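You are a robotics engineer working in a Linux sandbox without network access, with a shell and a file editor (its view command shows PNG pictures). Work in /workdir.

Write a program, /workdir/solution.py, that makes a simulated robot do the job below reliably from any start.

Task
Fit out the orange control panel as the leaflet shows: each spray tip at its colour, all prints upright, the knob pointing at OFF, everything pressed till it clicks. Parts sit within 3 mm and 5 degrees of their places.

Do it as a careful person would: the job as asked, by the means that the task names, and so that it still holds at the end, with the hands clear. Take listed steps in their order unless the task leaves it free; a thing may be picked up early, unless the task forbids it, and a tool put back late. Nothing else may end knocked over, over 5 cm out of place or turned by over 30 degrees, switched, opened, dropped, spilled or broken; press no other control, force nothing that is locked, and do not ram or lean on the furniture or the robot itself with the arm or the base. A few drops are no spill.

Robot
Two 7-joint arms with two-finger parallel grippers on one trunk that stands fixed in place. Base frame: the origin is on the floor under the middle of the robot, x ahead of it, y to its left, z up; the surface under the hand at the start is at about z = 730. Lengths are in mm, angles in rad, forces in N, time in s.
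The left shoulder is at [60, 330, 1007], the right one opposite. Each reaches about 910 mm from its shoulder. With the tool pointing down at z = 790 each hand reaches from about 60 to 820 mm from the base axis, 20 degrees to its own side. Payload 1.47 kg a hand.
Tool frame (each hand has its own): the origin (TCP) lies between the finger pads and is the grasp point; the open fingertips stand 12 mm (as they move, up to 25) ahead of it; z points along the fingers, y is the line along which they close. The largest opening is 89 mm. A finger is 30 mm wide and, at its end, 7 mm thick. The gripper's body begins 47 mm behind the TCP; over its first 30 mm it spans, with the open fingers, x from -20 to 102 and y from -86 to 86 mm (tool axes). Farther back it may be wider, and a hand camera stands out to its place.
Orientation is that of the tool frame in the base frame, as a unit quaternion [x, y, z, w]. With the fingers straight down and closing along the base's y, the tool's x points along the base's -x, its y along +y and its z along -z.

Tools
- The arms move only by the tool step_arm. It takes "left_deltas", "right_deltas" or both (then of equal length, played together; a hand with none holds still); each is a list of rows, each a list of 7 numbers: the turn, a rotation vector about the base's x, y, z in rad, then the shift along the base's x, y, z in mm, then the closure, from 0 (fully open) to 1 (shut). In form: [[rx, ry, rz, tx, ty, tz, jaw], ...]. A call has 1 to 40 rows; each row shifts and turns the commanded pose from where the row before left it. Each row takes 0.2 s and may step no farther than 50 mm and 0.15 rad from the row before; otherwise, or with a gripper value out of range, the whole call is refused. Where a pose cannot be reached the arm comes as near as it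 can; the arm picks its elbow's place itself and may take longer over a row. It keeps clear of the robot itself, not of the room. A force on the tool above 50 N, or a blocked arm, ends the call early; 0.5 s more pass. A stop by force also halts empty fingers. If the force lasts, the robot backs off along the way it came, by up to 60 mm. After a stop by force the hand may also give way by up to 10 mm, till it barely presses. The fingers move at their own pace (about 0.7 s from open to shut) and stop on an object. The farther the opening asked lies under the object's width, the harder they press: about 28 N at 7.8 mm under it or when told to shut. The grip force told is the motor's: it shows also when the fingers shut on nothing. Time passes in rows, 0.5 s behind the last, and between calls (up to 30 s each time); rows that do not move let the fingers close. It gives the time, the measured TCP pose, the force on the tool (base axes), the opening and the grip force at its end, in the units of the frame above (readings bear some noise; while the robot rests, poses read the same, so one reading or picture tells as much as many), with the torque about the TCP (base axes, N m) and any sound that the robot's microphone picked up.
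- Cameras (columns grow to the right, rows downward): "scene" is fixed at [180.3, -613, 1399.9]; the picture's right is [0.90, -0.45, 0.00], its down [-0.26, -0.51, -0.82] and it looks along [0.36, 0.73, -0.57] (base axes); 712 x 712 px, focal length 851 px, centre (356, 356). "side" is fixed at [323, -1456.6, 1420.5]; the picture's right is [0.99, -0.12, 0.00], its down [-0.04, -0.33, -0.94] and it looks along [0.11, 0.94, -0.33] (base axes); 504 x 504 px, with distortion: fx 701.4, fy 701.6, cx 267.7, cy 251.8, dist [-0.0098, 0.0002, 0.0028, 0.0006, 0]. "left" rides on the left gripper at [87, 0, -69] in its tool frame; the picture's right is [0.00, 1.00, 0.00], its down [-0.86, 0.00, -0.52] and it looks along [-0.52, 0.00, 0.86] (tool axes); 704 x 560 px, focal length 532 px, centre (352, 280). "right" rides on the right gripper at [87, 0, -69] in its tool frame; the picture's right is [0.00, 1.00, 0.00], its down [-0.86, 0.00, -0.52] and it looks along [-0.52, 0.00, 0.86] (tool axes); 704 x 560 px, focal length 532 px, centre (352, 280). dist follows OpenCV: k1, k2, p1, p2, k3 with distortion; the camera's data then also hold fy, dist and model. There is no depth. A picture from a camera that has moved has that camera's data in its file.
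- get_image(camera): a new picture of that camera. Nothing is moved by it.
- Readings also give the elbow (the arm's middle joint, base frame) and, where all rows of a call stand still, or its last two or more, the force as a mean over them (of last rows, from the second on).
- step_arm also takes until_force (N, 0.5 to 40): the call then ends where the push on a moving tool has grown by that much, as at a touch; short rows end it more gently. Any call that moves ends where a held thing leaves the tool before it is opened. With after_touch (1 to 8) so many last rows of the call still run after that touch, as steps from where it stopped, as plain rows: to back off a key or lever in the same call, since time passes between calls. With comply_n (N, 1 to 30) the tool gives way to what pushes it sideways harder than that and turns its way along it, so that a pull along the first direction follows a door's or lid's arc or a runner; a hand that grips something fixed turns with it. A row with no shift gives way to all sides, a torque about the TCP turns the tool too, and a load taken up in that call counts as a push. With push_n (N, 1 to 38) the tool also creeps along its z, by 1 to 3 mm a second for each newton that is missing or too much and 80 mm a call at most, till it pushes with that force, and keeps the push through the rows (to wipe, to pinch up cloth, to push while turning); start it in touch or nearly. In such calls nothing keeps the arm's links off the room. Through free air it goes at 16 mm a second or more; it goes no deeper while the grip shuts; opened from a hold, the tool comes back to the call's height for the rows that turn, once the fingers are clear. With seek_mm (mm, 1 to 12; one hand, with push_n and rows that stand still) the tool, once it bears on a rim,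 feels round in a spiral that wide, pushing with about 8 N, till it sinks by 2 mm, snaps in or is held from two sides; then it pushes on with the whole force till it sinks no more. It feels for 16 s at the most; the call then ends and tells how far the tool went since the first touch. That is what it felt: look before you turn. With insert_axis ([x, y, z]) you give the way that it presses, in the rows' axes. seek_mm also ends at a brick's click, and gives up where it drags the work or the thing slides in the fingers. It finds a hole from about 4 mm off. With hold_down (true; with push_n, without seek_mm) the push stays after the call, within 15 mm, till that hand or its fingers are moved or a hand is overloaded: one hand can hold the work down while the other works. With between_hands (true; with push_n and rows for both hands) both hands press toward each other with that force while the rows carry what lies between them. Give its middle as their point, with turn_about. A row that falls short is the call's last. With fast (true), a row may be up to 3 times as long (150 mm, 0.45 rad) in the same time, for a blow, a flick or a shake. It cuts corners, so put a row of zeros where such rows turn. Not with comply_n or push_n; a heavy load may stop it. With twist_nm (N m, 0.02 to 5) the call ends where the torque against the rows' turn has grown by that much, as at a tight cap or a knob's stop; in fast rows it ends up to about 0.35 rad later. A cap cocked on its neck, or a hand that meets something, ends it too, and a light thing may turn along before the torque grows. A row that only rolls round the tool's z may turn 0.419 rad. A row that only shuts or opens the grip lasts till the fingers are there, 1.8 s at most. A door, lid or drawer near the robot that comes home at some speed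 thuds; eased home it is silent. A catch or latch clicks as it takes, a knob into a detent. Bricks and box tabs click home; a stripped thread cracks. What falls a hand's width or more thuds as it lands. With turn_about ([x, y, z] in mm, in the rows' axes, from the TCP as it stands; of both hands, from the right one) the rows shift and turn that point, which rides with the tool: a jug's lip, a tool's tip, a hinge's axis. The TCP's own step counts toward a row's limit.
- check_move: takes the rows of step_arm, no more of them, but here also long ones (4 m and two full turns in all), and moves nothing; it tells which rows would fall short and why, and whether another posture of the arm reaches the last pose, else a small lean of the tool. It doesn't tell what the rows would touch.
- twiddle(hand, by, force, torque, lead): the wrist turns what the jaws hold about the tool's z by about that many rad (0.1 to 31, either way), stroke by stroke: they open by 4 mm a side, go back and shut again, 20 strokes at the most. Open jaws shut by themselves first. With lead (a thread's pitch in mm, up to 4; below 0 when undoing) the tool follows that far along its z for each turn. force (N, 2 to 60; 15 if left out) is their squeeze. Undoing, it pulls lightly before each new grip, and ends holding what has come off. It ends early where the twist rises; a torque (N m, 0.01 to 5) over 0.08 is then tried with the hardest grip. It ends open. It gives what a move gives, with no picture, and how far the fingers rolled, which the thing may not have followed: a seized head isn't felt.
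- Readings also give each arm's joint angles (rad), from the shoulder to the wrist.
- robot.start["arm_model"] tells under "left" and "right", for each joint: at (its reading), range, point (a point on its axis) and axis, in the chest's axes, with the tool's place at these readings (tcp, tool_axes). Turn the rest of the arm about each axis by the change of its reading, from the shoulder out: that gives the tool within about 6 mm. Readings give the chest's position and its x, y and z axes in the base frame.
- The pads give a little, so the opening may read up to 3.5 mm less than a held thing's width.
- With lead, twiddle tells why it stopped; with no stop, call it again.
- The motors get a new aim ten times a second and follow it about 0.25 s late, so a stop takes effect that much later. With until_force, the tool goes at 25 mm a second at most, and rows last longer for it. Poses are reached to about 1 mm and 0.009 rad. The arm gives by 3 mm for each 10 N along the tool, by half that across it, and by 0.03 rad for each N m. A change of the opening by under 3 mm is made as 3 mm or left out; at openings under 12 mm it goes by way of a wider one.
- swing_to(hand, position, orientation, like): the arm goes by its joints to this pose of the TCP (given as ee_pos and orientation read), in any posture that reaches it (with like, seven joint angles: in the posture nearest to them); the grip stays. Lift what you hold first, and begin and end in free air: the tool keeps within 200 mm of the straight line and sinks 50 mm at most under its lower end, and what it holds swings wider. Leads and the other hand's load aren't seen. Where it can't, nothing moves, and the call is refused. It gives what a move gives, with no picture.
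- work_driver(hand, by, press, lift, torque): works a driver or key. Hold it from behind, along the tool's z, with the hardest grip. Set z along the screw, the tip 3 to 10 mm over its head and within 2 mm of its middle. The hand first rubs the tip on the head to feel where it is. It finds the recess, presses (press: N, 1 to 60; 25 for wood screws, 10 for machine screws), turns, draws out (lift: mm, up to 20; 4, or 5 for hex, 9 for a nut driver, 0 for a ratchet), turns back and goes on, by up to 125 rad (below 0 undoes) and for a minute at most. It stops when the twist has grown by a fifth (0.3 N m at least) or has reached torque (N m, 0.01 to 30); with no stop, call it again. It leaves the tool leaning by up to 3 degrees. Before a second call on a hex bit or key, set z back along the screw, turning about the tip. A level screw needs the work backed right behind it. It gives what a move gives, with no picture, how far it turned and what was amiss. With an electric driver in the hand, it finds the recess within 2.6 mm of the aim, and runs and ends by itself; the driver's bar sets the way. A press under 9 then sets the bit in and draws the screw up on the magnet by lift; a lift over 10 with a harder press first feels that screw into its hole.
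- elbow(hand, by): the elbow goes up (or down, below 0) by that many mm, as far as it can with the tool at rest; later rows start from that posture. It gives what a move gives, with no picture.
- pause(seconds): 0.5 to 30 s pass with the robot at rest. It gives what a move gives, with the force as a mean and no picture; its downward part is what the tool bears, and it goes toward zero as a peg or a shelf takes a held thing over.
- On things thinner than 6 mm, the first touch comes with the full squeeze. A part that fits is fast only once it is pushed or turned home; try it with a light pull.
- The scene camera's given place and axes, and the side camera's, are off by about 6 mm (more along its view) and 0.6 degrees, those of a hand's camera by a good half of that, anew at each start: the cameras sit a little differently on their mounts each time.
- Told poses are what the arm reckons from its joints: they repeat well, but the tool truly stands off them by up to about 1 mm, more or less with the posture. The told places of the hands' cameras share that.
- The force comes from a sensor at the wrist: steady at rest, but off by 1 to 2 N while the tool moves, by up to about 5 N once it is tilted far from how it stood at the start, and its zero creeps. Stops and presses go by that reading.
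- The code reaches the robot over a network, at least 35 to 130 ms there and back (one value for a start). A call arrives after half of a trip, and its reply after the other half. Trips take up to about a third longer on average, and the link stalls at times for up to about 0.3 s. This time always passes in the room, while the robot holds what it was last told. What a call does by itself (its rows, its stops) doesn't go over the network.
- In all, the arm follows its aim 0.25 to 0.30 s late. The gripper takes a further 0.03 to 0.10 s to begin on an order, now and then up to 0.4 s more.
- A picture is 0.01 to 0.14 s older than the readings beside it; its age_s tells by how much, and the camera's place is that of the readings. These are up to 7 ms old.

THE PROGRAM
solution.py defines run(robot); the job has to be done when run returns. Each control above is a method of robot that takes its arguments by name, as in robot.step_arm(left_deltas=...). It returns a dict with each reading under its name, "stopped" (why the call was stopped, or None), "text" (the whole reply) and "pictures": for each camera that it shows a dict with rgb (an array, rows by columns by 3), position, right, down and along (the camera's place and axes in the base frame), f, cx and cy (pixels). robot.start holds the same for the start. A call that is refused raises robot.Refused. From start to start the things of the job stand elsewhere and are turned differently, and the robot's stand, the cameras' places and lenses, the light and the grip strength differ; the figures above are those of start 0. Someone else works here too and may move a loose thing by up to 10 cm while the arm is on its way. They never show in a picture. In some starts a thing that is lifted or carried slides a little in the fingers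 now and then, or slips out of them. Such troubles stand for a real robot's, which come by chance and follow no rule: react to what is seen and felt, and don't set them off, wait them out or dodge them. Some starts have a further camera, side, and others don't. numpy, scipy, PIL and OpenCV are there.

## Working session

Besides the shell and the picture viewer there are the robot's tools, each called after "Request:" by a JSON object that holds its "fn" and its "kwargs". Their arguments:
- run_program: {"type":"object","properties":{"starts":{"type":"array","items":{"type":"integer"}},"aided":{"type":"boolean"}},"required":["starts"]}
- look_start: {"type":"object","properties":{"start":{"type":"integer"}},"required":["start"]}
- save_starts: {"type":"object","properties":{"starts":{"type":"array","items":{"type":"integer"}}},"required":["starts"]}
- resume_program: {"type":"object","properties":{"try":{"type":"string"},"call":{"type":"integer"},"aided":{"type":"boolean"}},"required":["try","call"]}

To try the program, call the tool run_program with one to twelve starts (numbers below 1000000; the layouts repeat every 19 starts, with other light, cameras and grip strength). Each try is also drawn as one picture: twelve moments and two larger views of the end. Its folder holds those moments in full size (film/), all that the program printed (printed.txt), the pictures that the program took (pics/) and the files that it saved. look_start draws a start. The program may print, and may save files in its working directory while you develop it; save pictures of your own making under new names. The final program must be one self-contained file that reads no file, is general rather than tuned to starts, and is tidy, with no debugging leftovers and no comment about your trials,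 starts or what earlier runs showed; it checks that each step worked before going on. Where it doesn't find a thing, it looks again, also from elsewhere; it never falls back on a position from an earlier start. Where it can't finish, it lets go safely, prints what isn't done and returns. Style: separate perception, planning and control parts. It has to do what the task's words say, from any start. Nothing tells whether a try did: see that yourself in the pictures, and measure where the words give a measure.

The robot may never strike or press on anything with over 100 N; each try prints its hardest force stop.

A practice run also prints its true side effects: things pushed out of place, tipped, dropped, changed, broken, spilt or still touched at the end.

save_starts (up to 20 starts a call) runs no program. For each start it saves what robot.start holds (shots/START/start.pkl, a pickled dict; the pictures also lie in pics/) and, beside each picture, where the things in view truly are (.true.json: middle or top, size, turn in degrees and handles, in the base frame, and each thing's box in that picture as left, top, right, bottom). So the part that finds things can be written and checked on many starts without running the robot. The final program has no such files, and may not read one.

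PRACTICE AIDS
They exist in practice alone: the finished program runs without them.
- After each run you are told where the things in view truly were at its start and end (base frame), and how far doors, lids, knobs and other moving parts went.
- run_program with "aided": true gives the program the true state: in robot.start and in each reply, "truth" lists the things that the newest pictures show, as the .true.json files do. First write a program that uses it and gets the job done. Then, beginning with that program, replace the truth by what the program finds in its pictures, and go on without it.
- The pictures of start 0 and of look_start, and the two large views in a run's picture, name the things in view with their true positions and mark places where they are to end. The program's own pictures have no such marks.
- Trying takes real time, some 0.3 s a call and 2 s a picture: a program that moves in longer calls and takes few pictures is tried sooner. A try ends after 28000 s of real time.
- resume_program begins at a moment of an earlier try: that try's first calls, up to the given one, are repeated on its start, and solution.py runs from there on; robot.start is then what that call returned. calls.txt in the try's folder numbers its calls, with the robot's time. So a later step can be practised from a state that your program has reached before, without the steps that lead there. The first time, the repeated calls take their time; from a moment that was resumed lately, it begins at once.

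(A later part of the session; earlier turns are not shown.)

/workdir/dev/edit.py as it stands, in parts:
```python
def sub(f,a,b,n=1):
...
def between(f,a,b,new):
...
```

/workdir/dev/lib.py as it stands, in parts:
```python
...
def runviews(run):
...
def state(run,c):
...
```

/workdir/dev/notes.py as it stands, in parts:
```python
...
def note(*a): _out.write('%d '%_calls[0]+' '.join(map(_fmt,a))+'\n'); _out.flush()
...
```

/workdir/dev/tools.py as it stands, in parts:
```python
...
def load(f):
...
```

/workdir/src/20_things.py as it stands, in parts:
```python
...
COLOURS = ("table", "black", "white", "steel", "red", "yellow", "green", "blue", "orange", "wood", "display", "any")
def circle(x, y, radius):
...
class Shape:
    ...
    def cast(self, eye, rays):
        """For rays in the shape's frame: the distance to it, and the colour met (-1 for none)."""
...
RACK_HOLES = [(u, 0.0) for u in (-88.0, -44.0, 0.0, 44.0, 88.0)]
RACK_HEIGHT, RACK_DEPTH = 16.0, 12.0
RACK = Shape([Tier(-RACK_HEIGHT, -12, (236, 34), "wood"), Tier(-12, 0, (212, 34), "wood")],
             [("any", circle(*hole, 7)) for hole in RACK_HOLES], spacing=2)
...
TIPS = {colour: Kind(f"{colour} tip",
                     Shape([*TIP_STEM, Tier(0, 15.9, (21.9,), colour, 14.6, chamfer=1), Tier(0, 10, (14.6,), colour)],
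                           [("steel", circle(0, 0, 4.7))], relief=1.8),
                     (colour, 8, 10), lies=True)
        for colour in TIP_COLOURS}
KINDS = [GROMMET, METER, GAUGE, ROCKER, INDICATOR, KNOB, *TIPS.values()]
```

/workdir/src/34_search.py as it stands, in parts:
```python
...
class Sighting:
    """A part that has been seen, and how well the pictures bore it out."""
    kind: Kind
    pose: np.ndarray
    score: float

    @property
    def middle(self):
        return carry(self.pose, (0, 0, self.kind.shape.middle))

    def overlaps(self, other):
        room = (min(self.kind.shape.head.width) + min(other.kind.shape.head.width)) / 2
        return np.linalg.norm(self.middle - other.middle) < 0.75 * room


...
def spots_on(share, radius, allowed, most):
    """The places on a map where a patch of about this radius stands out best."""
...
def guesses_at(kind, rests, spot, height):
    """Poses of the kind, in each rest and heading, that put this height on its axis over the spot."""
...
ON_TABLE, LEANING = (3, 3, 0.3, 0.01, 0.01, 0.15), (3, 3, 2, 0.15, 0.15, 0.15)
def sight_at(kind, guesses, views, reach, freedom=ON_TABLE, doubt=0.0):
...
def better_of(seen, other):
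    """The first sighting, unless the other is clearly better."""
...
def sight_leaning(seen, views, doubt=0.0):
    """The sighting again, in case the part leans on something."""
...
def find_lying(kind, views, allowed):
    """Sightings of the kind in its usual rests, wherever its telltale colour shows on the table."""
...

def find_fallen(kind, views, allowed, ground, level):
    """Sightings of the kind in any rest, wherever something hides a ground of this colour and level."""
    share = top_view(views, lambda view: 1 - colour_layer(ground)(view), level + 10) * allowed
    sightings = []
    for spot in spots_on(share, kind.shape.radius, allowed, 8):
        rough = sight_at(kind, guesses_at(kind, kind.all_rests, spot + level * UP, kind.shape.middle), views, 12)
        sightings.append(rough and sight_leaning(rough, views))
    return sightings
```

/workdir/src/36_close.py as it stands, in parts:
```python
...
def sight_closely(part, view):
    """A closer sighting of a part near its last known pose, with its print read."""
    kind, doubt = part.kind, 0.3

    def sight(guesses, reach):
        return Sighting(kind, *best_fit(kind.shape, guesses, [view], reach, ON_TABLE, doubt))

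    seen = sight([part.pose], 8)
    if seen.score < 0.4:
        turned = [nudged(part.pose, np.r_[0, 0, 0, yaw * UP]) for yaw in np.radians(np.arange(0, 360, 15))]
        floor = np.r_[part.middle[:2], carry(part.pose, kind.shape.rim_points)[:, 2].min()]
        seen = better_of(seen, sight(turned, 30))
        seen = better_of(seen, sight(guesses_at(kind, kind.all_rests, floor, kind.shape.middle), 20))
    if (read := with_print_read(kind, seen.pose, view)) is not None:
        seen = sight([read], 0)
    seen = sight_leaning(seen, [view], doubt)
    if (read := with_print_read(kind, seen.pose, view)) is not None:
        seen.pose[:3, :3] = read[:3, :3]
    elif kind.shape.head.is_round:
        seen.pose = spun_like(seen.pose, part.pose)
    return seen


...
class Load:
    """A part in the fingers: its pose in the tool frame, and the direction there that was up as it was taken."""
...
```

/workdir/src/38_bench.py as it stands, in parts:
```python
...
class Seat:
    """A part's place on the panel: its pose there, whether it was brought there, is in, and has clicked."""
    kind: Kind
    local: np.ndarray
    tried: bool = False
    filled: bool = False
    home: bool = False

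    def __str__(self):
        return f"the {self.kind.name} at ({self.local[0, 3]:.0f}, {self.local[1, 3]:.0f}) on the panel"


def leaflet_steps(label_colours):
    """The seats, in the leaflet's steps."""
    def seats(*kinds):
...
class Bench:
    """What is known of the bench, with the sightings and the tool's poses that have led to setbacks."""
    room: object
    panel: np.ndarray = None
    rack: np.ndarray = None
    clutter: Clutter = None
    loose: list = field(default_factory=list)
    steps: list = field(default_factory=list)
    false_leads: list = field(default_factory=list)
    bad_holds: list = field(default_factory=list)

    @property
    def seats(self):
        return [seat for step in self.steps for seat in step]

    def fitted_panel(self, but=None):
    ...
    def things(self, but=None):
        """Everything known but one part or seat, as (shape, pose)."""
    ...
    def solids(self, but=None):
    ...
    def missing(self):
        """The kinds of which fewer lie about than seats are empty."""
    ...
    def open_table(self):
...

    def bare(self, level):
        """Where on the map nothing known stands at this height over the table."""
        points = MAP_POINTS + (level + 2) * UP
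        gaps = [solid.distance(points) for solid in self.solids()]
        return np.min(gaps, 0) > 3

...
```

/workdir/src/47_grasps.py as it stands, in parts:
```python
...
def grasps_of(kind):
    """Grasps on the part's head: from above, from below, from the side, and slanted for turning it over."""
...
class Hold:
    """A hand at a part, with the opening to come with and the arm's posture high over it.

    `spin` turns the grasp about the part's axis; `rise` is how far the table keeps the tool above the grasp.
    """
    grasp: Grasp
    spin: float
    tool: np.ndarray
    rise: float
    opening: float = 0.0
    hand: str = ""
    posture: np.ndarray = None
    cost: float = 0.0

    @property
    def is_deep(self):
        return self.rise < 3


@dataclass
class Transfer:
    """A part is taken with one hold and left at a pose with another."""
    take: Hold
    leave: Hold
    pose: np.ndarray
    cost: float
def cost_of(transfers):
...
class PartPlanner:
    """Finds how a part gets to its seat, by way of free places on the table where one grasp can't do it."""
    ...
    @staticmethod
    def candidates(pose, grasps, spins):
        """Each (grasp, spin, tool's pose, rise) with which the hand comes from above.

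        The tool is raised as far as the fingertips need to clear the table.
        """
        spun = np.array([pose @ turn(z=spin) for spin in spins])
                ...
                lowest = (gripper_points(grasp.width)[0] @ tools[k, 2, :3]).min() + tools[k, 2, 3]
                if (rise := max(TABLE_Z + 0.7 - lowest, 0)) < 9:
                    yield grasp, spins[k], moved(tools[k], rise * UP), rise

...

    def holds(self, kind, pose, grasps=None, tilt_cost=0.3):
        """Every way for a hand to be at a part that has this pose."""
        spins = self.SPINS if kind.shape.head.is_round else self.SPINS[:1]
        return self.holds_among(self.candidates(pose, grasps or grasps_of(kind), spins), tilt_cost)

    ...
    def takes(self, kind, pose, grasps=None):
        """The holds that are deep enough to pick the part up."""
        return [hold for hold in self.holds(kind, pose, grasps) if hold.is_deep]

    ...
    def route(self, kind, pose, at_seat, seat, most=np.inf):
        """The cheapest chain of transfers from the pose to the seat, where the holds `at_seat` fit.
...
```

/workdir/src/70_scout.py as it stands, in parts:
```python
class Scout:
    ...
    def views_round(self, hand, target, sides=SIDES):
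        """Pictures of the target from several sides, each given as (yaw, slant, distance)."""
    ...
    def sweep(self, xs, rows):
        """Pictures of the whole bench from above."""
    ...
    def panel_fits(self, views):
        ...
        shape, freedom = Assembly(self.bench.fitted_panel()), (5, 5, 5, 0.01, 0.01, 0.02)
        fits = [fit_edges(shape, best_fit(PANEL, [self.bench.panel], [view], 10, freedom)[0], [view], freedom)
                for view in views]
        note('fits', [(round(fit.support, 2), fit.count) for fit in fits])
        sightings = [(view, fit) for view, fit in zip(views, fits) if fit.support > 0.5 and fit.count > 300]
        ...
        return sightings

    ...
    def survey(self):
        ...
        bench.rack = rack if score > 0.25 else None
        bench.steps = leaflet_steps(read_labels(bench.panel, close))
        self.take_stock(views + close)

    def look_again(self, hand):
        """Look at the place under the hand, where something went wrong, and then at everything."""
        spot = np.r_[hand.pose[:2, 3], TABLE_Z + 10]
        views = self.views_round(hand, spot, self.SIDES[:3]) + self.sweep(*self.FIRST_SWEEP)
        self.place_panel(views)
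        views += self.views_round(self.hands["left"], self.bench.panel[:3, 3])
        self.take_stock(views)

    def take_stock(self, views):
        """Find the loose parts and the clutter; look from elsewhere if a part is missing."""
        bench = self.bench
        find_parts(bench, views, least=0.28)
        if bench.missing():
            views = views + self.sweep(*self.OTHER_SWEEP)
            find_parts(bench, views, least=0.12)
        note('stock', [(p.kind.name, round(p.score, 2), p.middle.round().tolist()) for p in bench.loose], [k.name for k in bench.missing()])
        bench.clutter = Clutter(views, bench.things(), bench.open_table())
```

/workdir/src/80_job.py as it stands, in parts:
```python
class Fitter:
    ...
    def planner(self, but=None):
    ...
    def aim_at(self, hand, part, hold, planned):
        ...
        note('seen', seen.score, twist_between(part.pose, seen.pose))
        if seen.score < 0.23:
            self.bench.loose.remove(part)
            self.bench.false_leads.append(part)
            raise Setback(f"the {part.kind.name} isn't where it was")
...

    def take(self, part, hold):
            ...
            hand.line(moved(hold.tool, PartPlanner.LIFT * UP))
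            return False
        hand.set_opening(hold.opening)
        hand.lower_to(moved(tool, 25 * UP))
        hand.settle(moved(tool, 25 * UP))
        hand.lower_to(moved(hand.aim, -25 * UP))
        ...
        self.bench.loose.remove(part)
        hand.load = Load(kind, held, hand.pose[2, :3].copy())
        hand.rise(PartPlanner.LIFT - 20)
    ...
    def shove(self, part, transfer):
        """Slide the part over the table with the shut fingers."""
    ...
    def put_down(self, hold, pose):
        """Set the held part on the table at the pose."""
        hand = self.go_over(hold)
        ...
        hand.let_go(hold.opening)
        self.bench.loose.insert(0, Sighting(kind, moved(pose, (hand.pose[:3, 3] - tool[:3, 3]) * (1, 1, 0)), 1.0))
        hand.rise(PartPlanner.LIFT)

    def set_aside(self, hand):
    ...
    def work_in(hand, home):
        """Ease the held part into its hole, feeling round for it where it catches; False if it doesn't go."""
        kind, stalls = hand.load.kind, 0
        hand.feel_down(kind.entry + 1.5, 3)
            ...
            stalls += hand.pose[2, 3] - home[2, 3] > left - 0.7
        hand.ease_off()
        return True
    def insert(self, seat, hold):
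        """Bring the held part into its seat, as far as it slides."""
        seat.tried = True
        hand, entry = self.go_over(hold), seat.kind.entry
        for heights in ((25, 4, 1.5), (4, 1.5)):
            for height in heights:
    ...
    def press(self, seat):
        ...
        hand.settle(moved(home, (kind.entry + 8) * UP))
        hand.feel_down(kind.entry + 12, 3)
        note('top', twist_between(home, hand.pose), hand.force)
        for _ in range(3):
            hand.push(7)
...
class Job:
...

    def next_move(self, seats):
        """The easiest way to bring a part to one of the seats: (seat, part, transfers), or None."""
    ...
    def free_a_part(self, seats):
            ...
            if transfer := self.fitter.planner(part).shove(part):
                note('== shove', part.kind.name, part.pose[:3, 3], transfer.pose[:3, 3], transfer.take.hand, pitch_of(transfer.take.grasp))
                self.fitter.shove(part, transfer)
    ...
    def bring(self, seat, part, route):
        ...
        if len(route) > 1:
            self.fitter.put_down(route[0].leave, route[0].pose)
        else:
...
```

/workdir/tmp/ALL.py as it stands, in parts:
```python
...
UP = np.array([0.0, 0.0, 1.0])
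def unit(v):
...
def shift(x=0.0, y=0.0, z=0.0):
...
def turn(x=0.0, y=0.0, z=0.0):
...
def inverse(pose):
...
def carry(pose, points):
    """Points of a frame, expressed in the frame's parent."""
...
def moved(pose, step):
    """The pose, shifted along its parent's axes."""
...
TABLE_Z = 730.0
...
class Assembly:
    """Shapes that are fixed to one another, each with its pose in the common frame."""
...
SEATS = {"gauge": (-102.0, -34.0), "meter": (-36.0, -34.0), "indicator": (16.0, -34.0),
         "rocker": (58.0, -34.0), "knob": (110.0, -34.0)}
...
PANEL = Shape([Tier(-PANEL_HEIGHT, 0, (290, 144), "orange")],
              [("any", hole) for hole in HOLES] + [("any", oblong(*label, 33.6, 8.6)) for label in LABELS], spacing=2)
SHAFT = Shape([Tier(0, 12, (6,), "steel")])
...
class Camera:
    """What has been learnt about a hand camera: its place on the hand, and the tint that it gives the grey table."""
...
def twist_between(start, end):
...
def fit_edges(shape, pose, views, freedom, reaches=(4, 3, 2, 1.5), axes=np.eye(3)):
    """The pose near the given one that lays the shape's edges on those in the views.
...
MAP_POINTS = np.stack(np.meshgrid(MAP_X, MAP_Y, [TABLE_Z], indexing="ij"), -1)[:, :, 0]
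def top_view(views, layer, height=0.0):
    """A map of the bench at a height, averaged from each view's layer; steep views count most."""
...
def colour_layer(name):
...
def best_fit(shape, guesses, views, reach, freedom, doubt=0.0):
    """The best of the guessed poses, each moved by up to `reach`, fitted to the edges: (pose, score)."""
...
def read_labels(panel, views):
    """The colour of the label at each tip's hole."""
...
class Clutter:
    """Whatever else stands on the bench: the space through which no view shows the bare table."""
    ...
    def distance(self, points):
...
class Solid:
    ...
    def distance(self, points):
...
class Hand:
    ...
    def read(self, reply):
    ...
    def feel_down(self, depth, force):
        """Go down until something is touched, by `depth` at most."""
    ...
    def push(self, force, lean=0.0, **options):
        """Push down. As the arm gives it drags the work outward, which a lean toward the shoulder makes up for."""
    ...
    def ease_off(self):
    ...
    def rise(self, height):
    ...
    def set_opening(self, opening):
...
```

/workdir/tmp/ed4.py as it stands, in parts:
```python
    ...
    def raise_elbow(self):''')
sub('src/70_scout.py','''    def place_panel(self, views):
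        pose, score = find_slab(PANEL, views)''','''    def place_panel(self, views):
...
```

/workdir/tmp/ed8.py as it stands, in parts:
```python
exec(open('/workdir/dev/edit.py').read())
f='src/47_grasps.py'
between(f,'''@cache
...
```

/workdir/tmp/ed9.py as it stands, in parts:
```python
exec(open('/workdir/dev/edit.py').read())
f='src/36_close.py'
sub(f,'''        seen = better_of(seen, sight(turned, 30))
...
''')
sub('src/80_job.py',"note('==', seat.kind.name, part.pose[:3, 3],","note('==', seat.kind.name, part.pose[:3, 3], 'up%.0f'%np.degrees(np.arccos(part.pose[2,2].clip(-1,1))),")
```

View /workdir/tmp/m1.jpg

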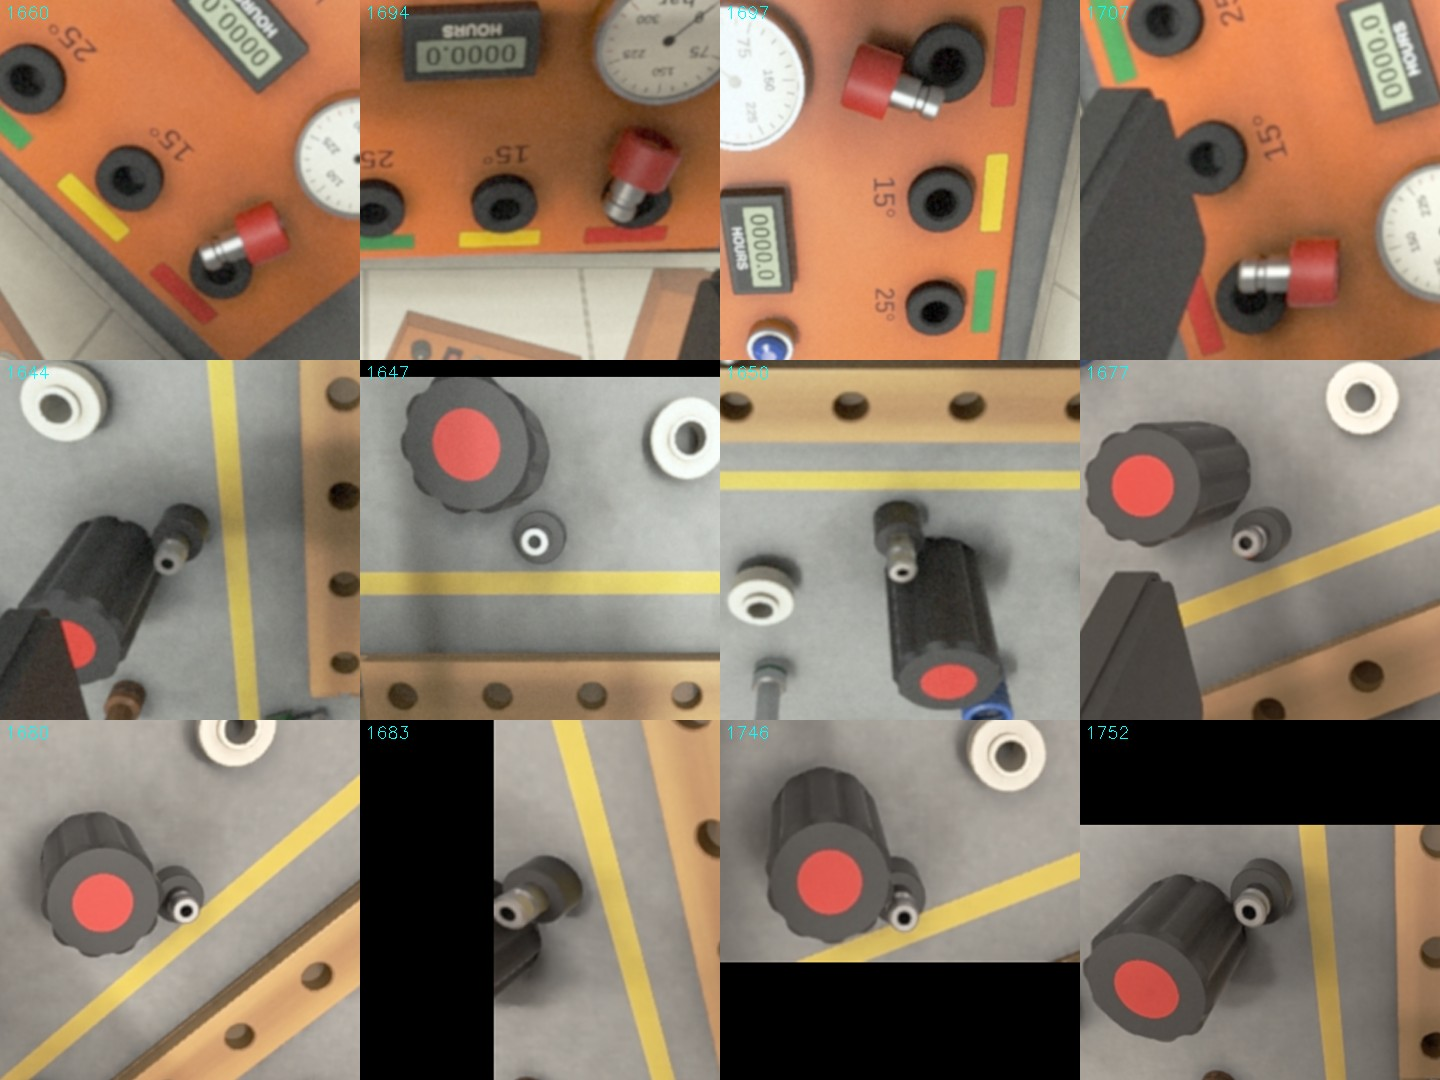

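```bash
cd /workdir && cat > tmp/g3.py <<'E'
import glob,re,collections,numpy as np
S=collections.defaultdict(list)
for d in sorted(glob.glob('/workdir/runs/02[2-6]*')):
    kind=None; seq=[]
    for l in open(d+'/notes.txt'):
        w=l.split()
        if len(w)<2: continue
        if w[1]=='==': kind=' '.join(w[2:4]) if w[3]=='tip' else w[2]
        if w[1]=='seen' and '026' not in d: S[kind].append(float(w[2]))
        if w[1]=='touch': seq=[l.split('|')[0].split(' ',1)[1]]
        elif w[1] in('seek','push'): seq.append(l.split('|')[0].split(' ',1)[1])
        elif seq:
            if any(s.startswith('seek') for s in seq): print(d[-11:],w[0],kind,' '.join(seq))
            seq=[]
for k,v in S.items(): print(k,len(v),np.sort(v)[:8],np.median(v))
E
python3 tmp/g3.py
```

```text
/023_start1 884 yellow tip seek [-0.4 0.1 6.3
024_start24 211 grommet touch [0.3 -0.4 5.3 push [1.1 -0.4 5.1 seek [-2.7 -1.4 1.5
024_start25 690 red tip seek [-0.7 -0.3 4.6
024_start25 810 white tip seek [0.1 -0.7 4.5
024_start26 303 grommet touch [0.5 -0.3 5.0 push [1.1 -0.8 4.9 seek [-1.1 -1.7 0.6
024_start26 468 rocker seek [-0.1 -0.4 5.4
024_start26 670 red tip seek [0.3 -0.0 4.6
024_start26 717 black tip seek [-0.0 0.3 4.0
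024_start27 108 grommet touch [0.2 -0.1 4.8 push [1.1 -0.3 4.3 seek [3.3 1.9 4.5 seek [6.3 4.7 4.6
024_start27 554 meter seek [-0.7 2.0 0.9
024_start28 348 grommet touch [0.5 -0.2 4.8 push [1.3 -0.4 4.7 seek [1.3 2.7 1.4
024_start28 800 white tip seek [0.4 0.8 6.0
024_start28 879 red tip seek [0.4 -0.3 4.0
024_start29 549 rocker seek [-0.1 0.3 4.2
024_start29 785 yellow tip seek [-1.4 -0.5 4.9
/026_start0 699 grommet touch [0.2 -1.2 5.3 push [1.4 -1.4 5.4 seek [1.4 3.3 1.2
/026_start0 840 grommet touch [-0.0 -0.8 7.7 seek [0.1 -5.8 6.9 seek [-0.1 -10.4 6.7 seek [-0.9 -14.8 6.8 seek [-0.5 -18.4 6.6
/026_start0 854 grommet touch [0.2 -0.7 6.8 seek [1.7 -4.2 6.4 seek [1.9 -7.7 6.4 seek [1.4 -12.6 6.6
/026_start0 969 grommet touch [0.5 0.7 7.0 seek [0.8 -2.8 6.4 seek [1.7 -5.4 6.4 seek [2.6 -8.3 6.4
/026_start0 985 grommet touch [0.4 -0.5 6.0 push [0.7 -0.5 6.0 seek [0.7 -4.1 5.7 seek [1.1 -7.5 5.8
/026_start0 1091 grommet touch [-0.1 -0.1 6.4 seek [0.9 -4.2 6.0 seek [1.8 -7.9 6.2 seek [2.8 -12.0 6.0
/026_start0 1203 grommet touch [-0.2 -0.3 6.4 seek [2.1 -3.5 6.3 seek [4.8 -6.9 6.1 seek [6.3 -9.3 6.4
/026_start0 1308 grommet touch [0.1 0.1 8.3 seek [0.3 -2.9 8.2 seek [0.8 -6.7 8.2 seek [1.1 -10.0 8.1
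/026_start5 852 meter seek [-0.1 2.2 1.9
/026_start5 1476 knob seek [0.8 -0.1 0.5
/026_start5 2157 white tip seek [0.0 0.4 6.4
/026_start5 2445 black tip touch [0.5 -0.2 15.4 push [0.7 -0.5 15.1 seek [0.6 -5.3 14.7 seek [0.6 -9.6 14.8
/026_start5 2461 black tip touch [-0.0 0.5 15.3 push [0.2 0.3 15.2 seek [-0.0 -4.2 15.1
/026_start5 2468 black tip seek [-4.8 -3.5 6.8
gauge 25 [0.29 0.38 0.4  0.45 0.45 0.49 0.52 0.61] 0.69
rocker 16 [0.45 0.48 0.48 0.51 0.51 0.54 0.56 0.56] 0.575
indicator 30 [0.41 0.53 0.54 0.58 0.6  0.6  0.61 0.61] 0.69
knob 12 [0.36 0.57 0.57 0.57 0.59 0.59 0.6  0.6 ] 0.595
red tip 14 [0.54 0.58 0.6  0.64 0.65 0.66 0.67 0.7 ] 0.685
green tip 18 [0.48 0.5  0.5  0.51 0.53 0.54 0.55 0.58] 0.59
yellow tip 16 [0.59 0.63 0.64 0.64 0.65 0.65 0.67 0.67] 0.67
white tip 14 [0.55 0.56 0.58 0.58 0.6  0.6  0.6  0.62] 0.61
black tip 21 [0.33 0.4  0.42 0.47 0.48 0.53 0.54 0.55] 0.59
grommet 68 [0.01 0.05 0.11 0.38 0.46 0.47 0.48 0.49] 0.66
meter 12 [0.54 0.56 0.61 0.61 0.64 0.65 0.65 0.67] 0.65
shove 3 [0.56 0.57 0.6 ] 0.57
```

```bash
cd /workdir && grep -h "fits" runs/02[2-6]*/notes.txt | awk 'NR%2==0' | cut -c1-120 | head -50; head -24 runs/026_start0/notes.txt | cut -c1-140; cat src/40_kinematics.py | head -60
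```

```text
49 fits [(0.86, 1187), (0.87, 954)]
57 fits [(0.84, 1208), (0.85, 1188)]
57 fits [(0.88, 1179), (0.89, 931), (0.88, 949), (0.85, 1139), (0.85, 1121)]
65 fits [(0.86, 1182), (0.88, 937)]
58 fits [(0.85, 1200), (0.9, 930), (0.88, 952), (0.84, 1123), (0.86, 1160)]
66 fits [(0.84, 1207), (0.88, 954)]
57 fits [(0.87, 1183), (0.89, 932), (0.87, 937), (0.86, 1120), (0.86, 1031)]
65 fits [(0.84, 1208), (0.88, 1029)]
58 fits [(0.87, 1170), (0.89, 931), (0.88, 954), (0.83, 1120), (0.87, 1100)]
66 fits [(0.87, 1207), (0.82, 1161)]
58 fits [(0.86, 1197), (0.88, 935), (0.87, 983), (0.85, 1131), (0.86, 1191)]
66 fits [(0.85, 1191), (0.88, 928)]
58 fits [(0.87, 1182), (0.89, 929), (0.88, 945), (0.83, 1111), (0.87, 1132)]
122 fits [(0.87, 1170), (0.88, 927), (0.88, 946), (0.83, 1116), (0.86, 1140)]
130 fits [(0.37, 1202), (0.87, 948)]
186 fits [(0.87, 1171), (0.89, 926), (0.88, 948), (0.83, 1116), (0.86, 1145)]
250 fits [(0.87, 1172), (0.89, 928), (0.89, 947), (0.83, 1120), (0.86, 1145)]
258 fits [(0.84, 1186), (0.87, 950)]
58 fits [(0.87, 1185), (0.89, 930), (0.87, 945), (0.85, 1134), (0.85, 1158)]
66 fits [(0.87, 1183), (0.89, 933)]
48 fits [(0.87, 1175), (0.87, 949)]
56 fits [(0.84, 1208), (0.86, 1209)]
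57 fits [(0.88, 1178), (0.89, 930), (0.87, 946), (0.82, 1101), (0.87, 1070)]
65 fits [(0.87, 1207), (0.78, 1147)]
41 slab 0.79 [616.4 114.4 769.7] -89.68
58 fits [(0.87, 1182), (0.89, 929), (0.88, 945), (0.83, 1111), (0.87, 1132)]
58 fits [(0.87, 1182), (0.89, 929), (0.88, 945), (0.83, 1111), (0.87, 1132)]
66 fits [(0.41, 1194), (0.87, 950)]
66 SETBACK Setback("the panel isn't where it was") 
106 slab 0.83 [620.2 115.6 763.7] -89.80
122 fits [(0.87, 1170), (0.88, 927), (0.88, 946), (0.83, 1116), (0.86, 1140)]
122 fits [(0.87, 1170), (0.88, 927), (0.88, 946), (0.83, 1116), (0.86, 1140)]
130 fits [(0.37, 1202), (0.87, 948)]
130 SETBACK Setback("the panel isn't where it was") 
170 slab 0.79 [620.1 115.8 763.3] -89.69
186 fits [(0.87, 1171), (0.89, 926), (0.88, 948), (0.83, 1116), (0.86, 1145)]
186 fits [(0.87, 1171), (0.89, 926), (0.88, 948), (0.83, 1116), (0.86, 1145)]
194 fits [(0.38, 1202), (0.87, 949)]
194 SETBACK Setback("the panel isn't where it was") 
234 slab 0.79 [621.0 115.4 763.6] -89.72
250 fits [(0.87, 1172), (0.89, 928), (0.89, 947), (0.83, 1120), (0.86, 1145)]
250 fits [(0.87, 1172), (0.89, 928), (0.88, 947), (0.83, 1120), (0.86, 1145)]
258 fits [(0.84, 1186), (0.87, 950)]
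258 fits [(0.84, 1186), (0.87, 950)]
258 stock [('grommet', 0.77, [402.0, 150.0, 738.0]), ('grommet', 0.76, [398.0, -16.0, 738.0]), ('grommet', 0.76, [402.0, 286.0, 738.0]), ('g
258 == grommet [398.3 -16.3 737.6] up0 [('left', 0, (1.2))]
263 seen 0.72 [-0.8 0.0 -0.1|-0.1 -0.2 0.0]
266 seen 0.60 [-0.1 -0.2 -0.1|0.0 0.0 0.0]
# =============================================================================
# Planning
# =============================================================================


def box_points(xs, ys, zs, spacing):
    """Points on the surface of a box."""
    axes = [np.linspace(a, b, max(2, int(np.ceil(abs(b - a) / spacing)) + 1)) for a, b in (xs, ys, zs)]
    grid = np.stack(np.meshgrid(*axes, indexing="ij"), -1)
    skin = np.ones(grid.shape[:3], bool)
    skin[1:-1, 1:-1, 1:-1] = False
    return grid[skin]


@cache
def gripper_points(opening):
    """Outline of a hand in its tool frame: (points on the fingers, points on the rest)."""
    half, tip = opening / 2, fingertip_reach(opening)
    finger = np.vstack([box_points((-15, 15), (half, half + 7), (tip - 36, tip), 5),
                        box_points((-10, 10), (half + 13, half + 13.5), (tip - 36, tip - 13), 6)])
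    linkage = np.vstack([box_points((-15, 15), (half, half + 20), (tip - 48, tip - 35), 11),
                         box_points((-10, 10), (half + 20, half + 32), (tip - 62, tip - 48), 12),
                         box_points((-10, 10), (half + 32, half + 44), (tip - 85, tip - 62), 12)])
    mirror = np.array([1, -1, 1])
    rest = np.vstack([linkage, linkage * mirror,
                      box_points((-28, 28), (-54, 54), (-95, -45), 18),
                      box_points((-38, 38), (-54, 54), (-180, -95), 28),
                      box_points((-60, -30), (-24, 24), (-118, -76), 15),
                      carry(CAMERA_MOUNT, box_points((-16, 16), (-15, 15), (-29, 1), 15)),
                      np.linspace((38, 0, -125), (80, 0, -95), 4)])
    return np.vstack([finger, finger * mirror]), rest


class Kinematics:
    """One arm's joints, from the model that the robot reports."""

    LIMIT_MARGIN = np.array([0.3, 0.2, 0.3, 0.33, 0.4, 0.2, 0.42])
    SWIVELS = (0.0, 0.35, -0.35, 0.75, -0.75)

    def __init__(self, model, chest):
        self.zero = np.array(model["at"], float)
        self.limits = np.array(model["range"], float)
        self.points = np.array(model["point"], float) + chest
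        self.axes = unit(model["axis"])
        self.skews = np.array([np.cross(np.eye(3), axis) for axis in self.axes])
        self.tool = frame(Rotation.from_matrix(np.array(model["tool_axes"]).T).as_matrix(),
                          np.array(model["tcp"]) + chest)
        self.shoulder = self.points[0]

    def forward(self, q):
        """Tool poses, joint points and joint axes for rows of joint angles."""
        rot = np.tile(np.eye(3), (len(q), 1, 1))
        offset = np.zeros((len(q), 3))
        points, axes = [], []
        for i, skew in enumerate(self.skews):
            points.append(rot @ self.points[i] + offset)
            axes.append(rot @ self.axes[i])
            angle = (q[:, i] - self.zero[i])[:, None, None]
            rot = rot @ (np.eye(3) + np.sin(angle) * skew + (1 - np.cos(angle)) * (skew @ skew))
            offset = points[-1] - rot @ self.points[i]
```

```bash
cd /workdir && cat > tmp/g4.py <<'E'
exec(open('/workdir/dev/lib.py').read())
get=runviews('026_start0')
P=state('026_start0',258)['panel']
shape=Assembly([(PANEL,np.eye(4)),(SHAFT,shift(*SEATS['knob']))]); fr=(5,5,5,.01,.01,.02)
T=[]
for c in [c for c in get.calls if 58<c<=66]+[c for c in get.calls if 122<c<=130]:
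    v=get(c); v.camera=Camera(tint=v.camera.tint)
    for dz in ([0],[-5,0,5]):
        t=time.time()
        p,s=best_fit(PANEL,[P@shift(z=z) for z in dz],[v],10,fr); f=fit_edges(shape,p,[v],fr)
        print(c,dz,round(s,2),round(f.support,2),twist_between(P,f.pose)*[1,1,1,57,57,57],round(time.time()-t,1))
    f=max((fit_edges(shape,p,[v],fr,r) for r in ((4,3,2,1.5),(10,7,5,3,2,1.5))),key=lambda f:f.support); print('   wide',round(f.support,2))
    f=fit_edges(shape,best_fit(PANEL,[P],[v],10,fr)[0],[v],fr,(10,7,5,3,2,1.5)); print('   wide1',round(f.support,2))
E
python3 tmp/g4.py
```

```text
63 [0] 0.4 0.35 [-4.29 -1.07 -1.97 -0.3   0.14  0.04] 0.3
63 [-5, 0, 5] 0.78 0.84 [-7.19 -0.39  6.46 -0.3   0.1   0.06] 0.1
   wide 0.84
   wide1 0.84
66 [0] 0.82 0.87 [-2.22 -5.91  7.32 -0.37 -0.1   0.11] 0.3
66 [-5, 0, 5] 0.82 0.87 [-2.22 -5.91  7.33 -0.37 -0.1   0.11] 0.0
   wide 0.87
   wide1 0.87
127 [0] 0.39 0.37 [-4.48 -3.24 -2.07 -0.3   0.04  0.01] 0.3
127 [-5, 0, 5] 0.77 0.83 [-7.42 -0.65  6.47 -0.42  0.14  0.01] 0.1
   wide 0.83
   wide1 0.83
130 [0] 0.82 0.87 [-2.   -5.89  7.39 -0.3  -0.1   0.03] 0.3
130 [-5, 0, 5] 0.82 0.87 [-2.01 -5.89  7.39 -0.3  -0.1   0.03] 0.0
   wide 0.87
   wide1 0.87
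```

```bash
cd /workdir && cp -r src tmp/src_026 && cat > tmp/e1.py <<'E'
exec(open('/workdir/dev/edit.py').read())
f='src/20_things.py'
sub(f,'''    @property
    def usual_rests(self):''','''    @property
    def propped(self):
        """The ways to lie on a side, sunk until the end of the stem is down too."""
        poses = []
        for rest in self.lying if self.shape.low else []:
            gap = rest[2, 3] - self.shape.tiers[0].width[int(abs(rest[2, 1]) > 0.5)] / 2
            poses.append(turn(y=np.arctan2(gap, -self.shape.low) * -1) @ rest)
        return poses

    @property
    def usual_rests(self):''')

f='src/34_search.py'
between(f,'def find_fallen(',None,'''def find_fallen(kind, views, weights, ground, level):
    """Sightings of the kind in any rest, wherever something hides a ground of this colour and level."""
    share = top_view(views, lambda view: 1 - colour_layer(ground)(view), level + 10) * weights
    rests = kind.all_rests + kind.propped
    return [sight_at(kind, guesses_at(kind, rests, spot + level * UP, kind.shape.middle), views, 12)
            for spot in spots_on(share, kind.shape.radius, 1, 4 if level else 8)]


def sight_all_round(lead, floor, views):
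    """How a part lies near the lead, from slanted views of several sides; None if they don't show the place."""
    kind, spot = lead.kind, np.r_[lead.middle[:2], floor]
    sightings = [sight_at(kind, guesses_at(kind, rests, spot, kind.shape.middle), views, 15)
                 for rests in ([kind.standing], [kind.inverted], kind.lying + kind.propped)]
    best = max((sight_leaning(seen, views) for seen in sightings if seen), key=lambda seen: seen.score, default=None)
    return best and better_of(best, sight_at(kind, [lead.pose], views, 4, LEANING))
''')
sub(f,'''    """A part that has been seen, and how well the pictures bore it out."""
    kind: Kind
    pose: np.ndarray
    score: float
''','''    """A part that has been seen: how well the pictures bore it out, and how closely and often it was looked at."""
    kind: Kind
    pose: np.ndarray
    score: float
    is_inspected: bool = False
    looks: int = 0
''')

f='src/36_close.py'
sub(f,'''        floor = np.r_[part.middle[:2], carry(part.pose, kind.shape.rim_points)[:, 2].min()]
        seen = better_of(seen, sight(turned, 30))
        seen = better_of(seen, sight(guesses_at(kind, kind.all_rests, floor, kind.shape.middle), 20))
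''','''        seen = better_of(seen, sight(turned, 8 if part.is_inspected else 30))
''')

f='src/38_bench.py'
sub(f,'''    """A part's place on the panel: its pose there, whether it was brought there, is in, and has clicked."""
    kind: Kind
    local: np.ndarray
    tried: bool = False
    filled: bool = False
    home: bool = False
''','''    """A part's place on the panel: its pose there, and whether the part is in, was pressed, and has clicked."""
    kind: Kind
    local: np.ndarray
    filled: bool = False
    was_pressed: bool = False
    home: bool = False
''')
sub(f,'''    clutter: Clutter = None
''','''    clutter: Clutter = None
    first_clutter: Clutter = None
''')
between(f,'    def bare(self, level):',None,'''    def bare(self, height):
        """Where on the map nothing known stands at this height over the table."""
        return np.min([solid.distance(MAP_POINTS + height * UP) for solid in self.solids()], 0) > 3

    def slabs(self):
        return [(PANEL, self.panel)] + [(RACK, self.rack)] * (self.rack is not None)

    def floor_under(self, point):
        """The height of what a part at this point rests on."""
        return next((pose[2, 3] for shape, pose in self.slabs()
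                     if (np.abs(carry(inverse(pose), point)[:2]) < np.divide(shape.head.width, 2)).all()), TABLE_Z)

    def is_on_panel(self, part):
        return self.floor_under(part.middle) == self.panel[2, 3]

    def was_clutter(self, points):
        return self.first_clutter.distance(points) < 1 if self.first_clutter else np.zeros(points.shape[:-1], bool)

    def merit(self, seen):
        """A sighting's score. It counts less far from the panel, and where clutter has stood from the start."""
        if any(map(seen.overlaps, self.loose)):
            return 0.0
        return seen.score * 0.5 ** (self.panel[1, 3] - seen.pose[1, 3] > 380 or self.was_clutter(seen.middle[None])[0])

    def promise(self, lead):
        """A lead's merit, halved for each time that a closer look there was in vain."""
        return self.merit(lead) * 0.5 ** sum(old.kind is lead.kind and old.overlaps(lead) for old in self.false_leads)

    def seat_holding(self, part):
        """The empty seat that the part has dropped into, so that it only needs pressing; None if there is none."""
        for seat in self.seats:
            if seat.kind is part.kind and not seat.filled and not seat.was_pressed:
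                local = inverse(self.panel @ seat.local) @ part.pose
                if np.hypot(*local[:2, 3]) < 3 and local[2, 3] < part.kind.well_in + 1.5 and local[2, 2] > 0.99:
                    return seat
        return None

    def adopt(self, sightings, least):
        """Take the best sightings for the missing parts."""
        for seen in sorted(filter(None, sightings), key=self.merit, reverse=True):
            if self.merit(seen) > least and seen.kind in self.missing():
                if seat := self.seat_holding(seen):
                    seat.filled = True
                else:
                    self.loose.append(seen)


def is_borne_out(part, views):
    seen = sight_at(part.kind, [part.pose], views, 4)
    return seen is None or seen.score > 0.2


def find_laid_out(bench, kind, views):
    """Sightings of the kind as it is laid out: in a usual rest on the table, or in the rack."""
    sightings = find_lying(kind, views, bench.open_table() & bench.bare(12))
    if bench.rack is not None and kind in TIPS.values():
        sightings += [sight_at(kind, [bench.rack @ shift(*hole, -RACK_DEPTH) @ kind.standing], views, 3)
                      for hole in RACK_HOLES]
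    return list(filter(None, sightings))


def find_in_hole(kind, home, views):
    """A sighting of the kind if it has dropped into a hole of the panel, or stuck on its way in."""
    leans = [(0, 0), *circle(0, 0, 0.15)[::12], *circle(0, 0, 0.33)[::8]]
    guesses = [home @ shift(z=height) @ turn(*lean) for height in np.arange(1, kind.entry + 2, 2) for lean in leans]
    return sight_at(kind, guesses, views, 6, LEANING)


def plain_top(shape, pose):
    """Where on the map a slab's top shows its own colour."""
    eye, points = 1e5 * UP, carry(inverse(pose), MAP_POINTS).reshape(-1, 3)
    plain = shape.cast(eye, unit(points - eye))[1] == COLOURS.index(shape.head.colour)
    return ndimage.binary_erosion(plain.reshape(MAP_POINTS.shape[:2]), iterations=2)


def find_leads(bench, kind, views):
    """Rough sightings of the kind wherever it may have got to: on the table, the panel or the rack, or in a hole."""
    table = (bench.open_table() & bench.bare(12)) * (1 - 0.7 * bench.was_clutter(MAP_POINTS + 10 * UP))
    leads = find_laid_out(bench, kind, views) + find_fallen(kind, views, table, "table", 0.0)
    for shape, pose in bench.slabs():
        level = pose[2, 3] - TABLE_Z
        leads += find_fallen(kind, views, plain_top(shape, pose) & bench.bare(level + 5), shape.head.colour, level)
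    step = next(step for step in bench.steps if any(seat.kind is kind for seat in step))
    leads += [find_in_hole(kind, bench.panel @ seat.local, views) for seat in step if not seat.filled]
    return list(filter(None, leads))


''')

f='src/70_scout.py'
sub(f,'''        fits = [fit_edges(shape, best_fit(PANEL, [self.bench.panel], [view], 10, freedom)[0], [view], freedom)
                for view in views]
''','''        guesses = [self.bench.panel @ shift(z=height) for height in (-6, 0, 6)]
        fits = [fit_edges(shape, best_fit(PANEL, guesses, [view], 14, freedom)[0], [view], freedom, (7, 5, 3, 2, 1.5))
                for view in views]
''')
sub(f,'''        bench.steps = leaflet_steps(read_labels(bench.panel, close))
        self.take_stock(views + close)
''','''        bench.steps = leaflet_steps(read_labels(bench.panel, close))
        views, bench.loose = views + close, []
        bench.adopt([seen for kind in KINDS for seen in find_laid_out(bench, kind, views)], 0.42)
        self.take_stock(views)
        bench.first_clutter = bench.clutter
''')
sub(f,'''        views += self.views_round(self.hands["left"], self.bench.panel[:3, 3])
        self.take_stock(views)
''','''        views += self.views_round(self.hands["left"], self.bench.panel[:3, 3])
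        self.bench.loose = [part for part in self.bench.loose if is_borne_out(part, views)]
        self.take_stock(views)

    def inspect(self, lead):
        """Look at a lead from several sides: the sighting that this gives, or None."""
        views = []
        for hand in sorted(self.hands.values(), key=lambda hand: np.linalg.norm(lead.middle - hand.kin.shoulder)):
            if len(views) < 3:
                views += self.views_round(hand, lead.middle)
        seen = sight_all_round(lead, self.bench.floor_under(lead.middle), views) if views else None
        note('inspect', lead.kind.name, lead.score, lead.middle, len(views), *([seen.score, seen.middle, 'up%.0f'%np.degrees(np.arccos(seen.pose[2,2].clip(-1,1)))] if seen else []))
        return seen and replace(seen, is_inspected=True)

    def search(self, kind, views, least):
        """Inspect the best leads on a missing kind, until one is surely it; else take the best that is good enough."""
        bench, leads, sightings = self.bench, find_leads(self.bench, kind, views), []
        while leads and len(sightings) < 3 and kind in bench.missing():
            lead = max(leads, key=bench.promise)
            if bench.merit(lead) < 0.1:
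                break
            sightings.append(self.inspect(lead))
            bench.adopt(sightings, 0.42)
            bench.false_leads += [lead] * (kind in bench.missing())
            leads = [other for other in leads if not other.overlaps(lead)]
        bench.adopt(sightings, least)
''')
between(f,'    def take_stock(self, views):',None,'''    def take_stock(self, views):
        """Find the missing parts, also from elsewhere, and the clutter."""
        bench = self.bench
        for kind in bench.missing():
            self.search(kind, views, least=0.33)
        if bench.missing():
            views = views + self.sweep(*self.OTHER_SWEEP)
        for kind in bench.missing():
            self.search(kind, views, least=0.22)
        note('stock', [(p.kind.name, round(p.score, 2), p.middle.round().tolist()) for p in bench.loose], [k.name for k in bench.missing()])
        bench.clutter = Clutter(views, bench.things(), bench.open_table())
''')

f='src/47_grasps.py'
sub(f,'''    def candidates(pose, grasps, spins):
        """Each (grasp, spin, tool's pose, rise) with which the hand comes from above.

        The tool is raised as far as the fingertips need to clear the table.''','''    def candidates(pose, grasps, spins, floor=TABLE_Z):
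        """Each (grasp, spin, tool's pose, rise) with which the hand comes from above.

        The tool is raised as far as the fingertips need to clear the floor.''')
sub(f,'max(TABLE_Z + 0.7 - lowest, 0)','max(floor + 0.7 - lowest, 0)')
sub(f,'''    def holds(self, kind, pose, grasps=None, tilt_cost=0.3):''','''    def holds(self, kind, pose, grasps=None, tilt_cost=0.3, floor=TABLE_Z):''')
sub(f,'self.candidates(pose, grasps or grasps_of(kind), spins), tilt_cost)','self.candidates(pose, grasps or grasps_of(kind), spins, floor), tilt_cost)')
sub(f,'''        return [hold for hold in self.holds(kind, pose, grasps) if hold.is_deep]''','''        floor = self.bench.floor_under(carry(pose, (0, 0, kind.shape.middle)))
        return [hold for hold in self.holds(kind, pose, grasps, floor=floor) if hold.is_deep]''')
sub(f,"how far the table keeps","how far the floor keeps")

f='src/80_job.py'
sub(f,'''        if seen.score < 0.23:
            self.bench.loose.remove(part)''','''        part.looks += 1
        if seen.score < (0.2 if part.is_inspected else 0.3) or part.looks > 10:
            self.bench.loose.remove(part)''')
sub(f,'''            return False
        hand.set_opening(hold.opening)
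''','''            return False
        self.bench.loose.remove(part)
        hand.set_opening(hold.opening)
''')
sub(f,'''        self.bench.loose.remove(part)
        hand.load = Load(''','''        hand.load = Load(''')
sub(f,'''        """Set the held part on the table at the pose."""''','''        """Set the held part on the table at the pose. Returns where it should now be seen."""''')
sub(f,'''        self.bench.loose.insert(0, Sighting(kind, moved(pose, (hand.pose[:3, 3] - tool[:3, 3]) * (1, 1, 0)), 1.0))
        hand.rise(PartPlanner.LIFT)
''','''        pose = moved(pose, (hand.pose[:3, 3] - tool[:3, 3]) * (1, 1, 0))
        hand.rise(PartPlanner.LIFT)
        return Sighting(kind, pose, 1.0)
''')
sub(f,'''            self.fitter.put_down(route[0].leave, route[0].pose)''','''            self.bench.loose.insert(0, self.fitter.put_down(route[0].leave, route[0].pose))''')
between(f,'        kind, stalls = hand.load.kind, 0','        hand.ease_off()','''        kind, stalled = hand.load.kind, False
        hand.feel_down(kind.entry + 1.5, 3)
        note('touch', twist_between(home, hand.pose), hand.force, hand.stopped is not None)
        while (left := hand.pose[2, 3] - home[2, 3]) > kind.well_in + 0.7:
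            if seeks := stalled or left > kind.entry - 1:
                hand.push(10, seek_mm=3)
            else:
                hand.push(7, comply_n=1)
            note('seek' if seeks else 'push', twist_between(home, hand.pose), hand.force)
            stalled = hand.pose[2, 3] - home[2, 3] > left - 0.7
            if seeks and stalled:
                return False
''')
sub(f,'''        seat.tried = True
''','')
sub(f,'((25, 4, 1.5), (4, 1.5)):','((25, 4, 1.5), (4, 1.5), (4, 1.5)):')
sub(f,'''        hand.feel_down(kind.entry + 12, 3)
''','''        hand.feel_down(kind.entry + 12, 3)
        seat.was_pressed = True
''')
between(f,'    def next_move(self, seats):','                note(\'== shove\'','''    def parts_for(self, seats):
        """The loose parts for these seats. One that has fallen on the panel is in the way, and goes first."""
        parts = [part for part in self.bench.loose if any(seat.kind is part.kind for seat in seats)]
        return list(filter(self.bench.is_on_panel, parts))[:1] or parts

    def next_move(self, seats):
        """The easiest way to bring a part to one of the seats: (seat, part, transfers), or None."""
        moves, parts = [], self.parts_for(seats)
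        for seat in seats:
            kind, goal = seat.kind, self.bench.panel @ seat.local
            if (own := [part for part in parts if part.kind is kind]) and not any(move[0].kind is kind for move in moves):
                at_seat = self.fitter.planner(own[0]).holds(kind, moved(goal, kind.well_in * UP), tilt_cost=0.8)
                for part in own:
                    most = min((cost_of(move[2]) for move in moves), default=np.inf)
                    if route := self.fitter.planner(part).route(kind, part.pose, at_seat, goal, most):
                        moves.append((seat, part, route))
        return moves[-1] if moves else None

    def free_a_part(self, seats):
        """Slide one of the seats' parts out of a place where it can't be taken."""
        for part in self.parts_for(seats):
            if transfer := self.fitter.planner(part).shove(part):
''')
E
python3 tmp/e1.py && cat > tmp/g5.py <<'E'
exec(open('/workdir/dev/lib.py').read())
for k in KINDS[:6]:
    for p in k.propped:
        z=carry(p,k.shape.rim_points); print(k.name,round(np.degrees(np.arccos(p[2,2]))),z[k.shape.rim_points[:,2]<-3][:,2].min().round(2),z[k.shape.rim_points[:,2]>-.1][:,2].min().round(2))
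E
python3 tmp/g5.py
```

```text
grommet 60 0.42 0.02
meter 79 0.23 0.0
meter 80 0.22 -0.0
meter 79 0.23 0.0
meter 80 0.22 -0.0
gauge 74 0.03 0.03
rocker 81 0.16 0.0
rocker 80 0.18 -0.0
rocker 81 0.16 -0.0
rocker 80 0.18 -0.0
indicator 75 0.13 0.03
```

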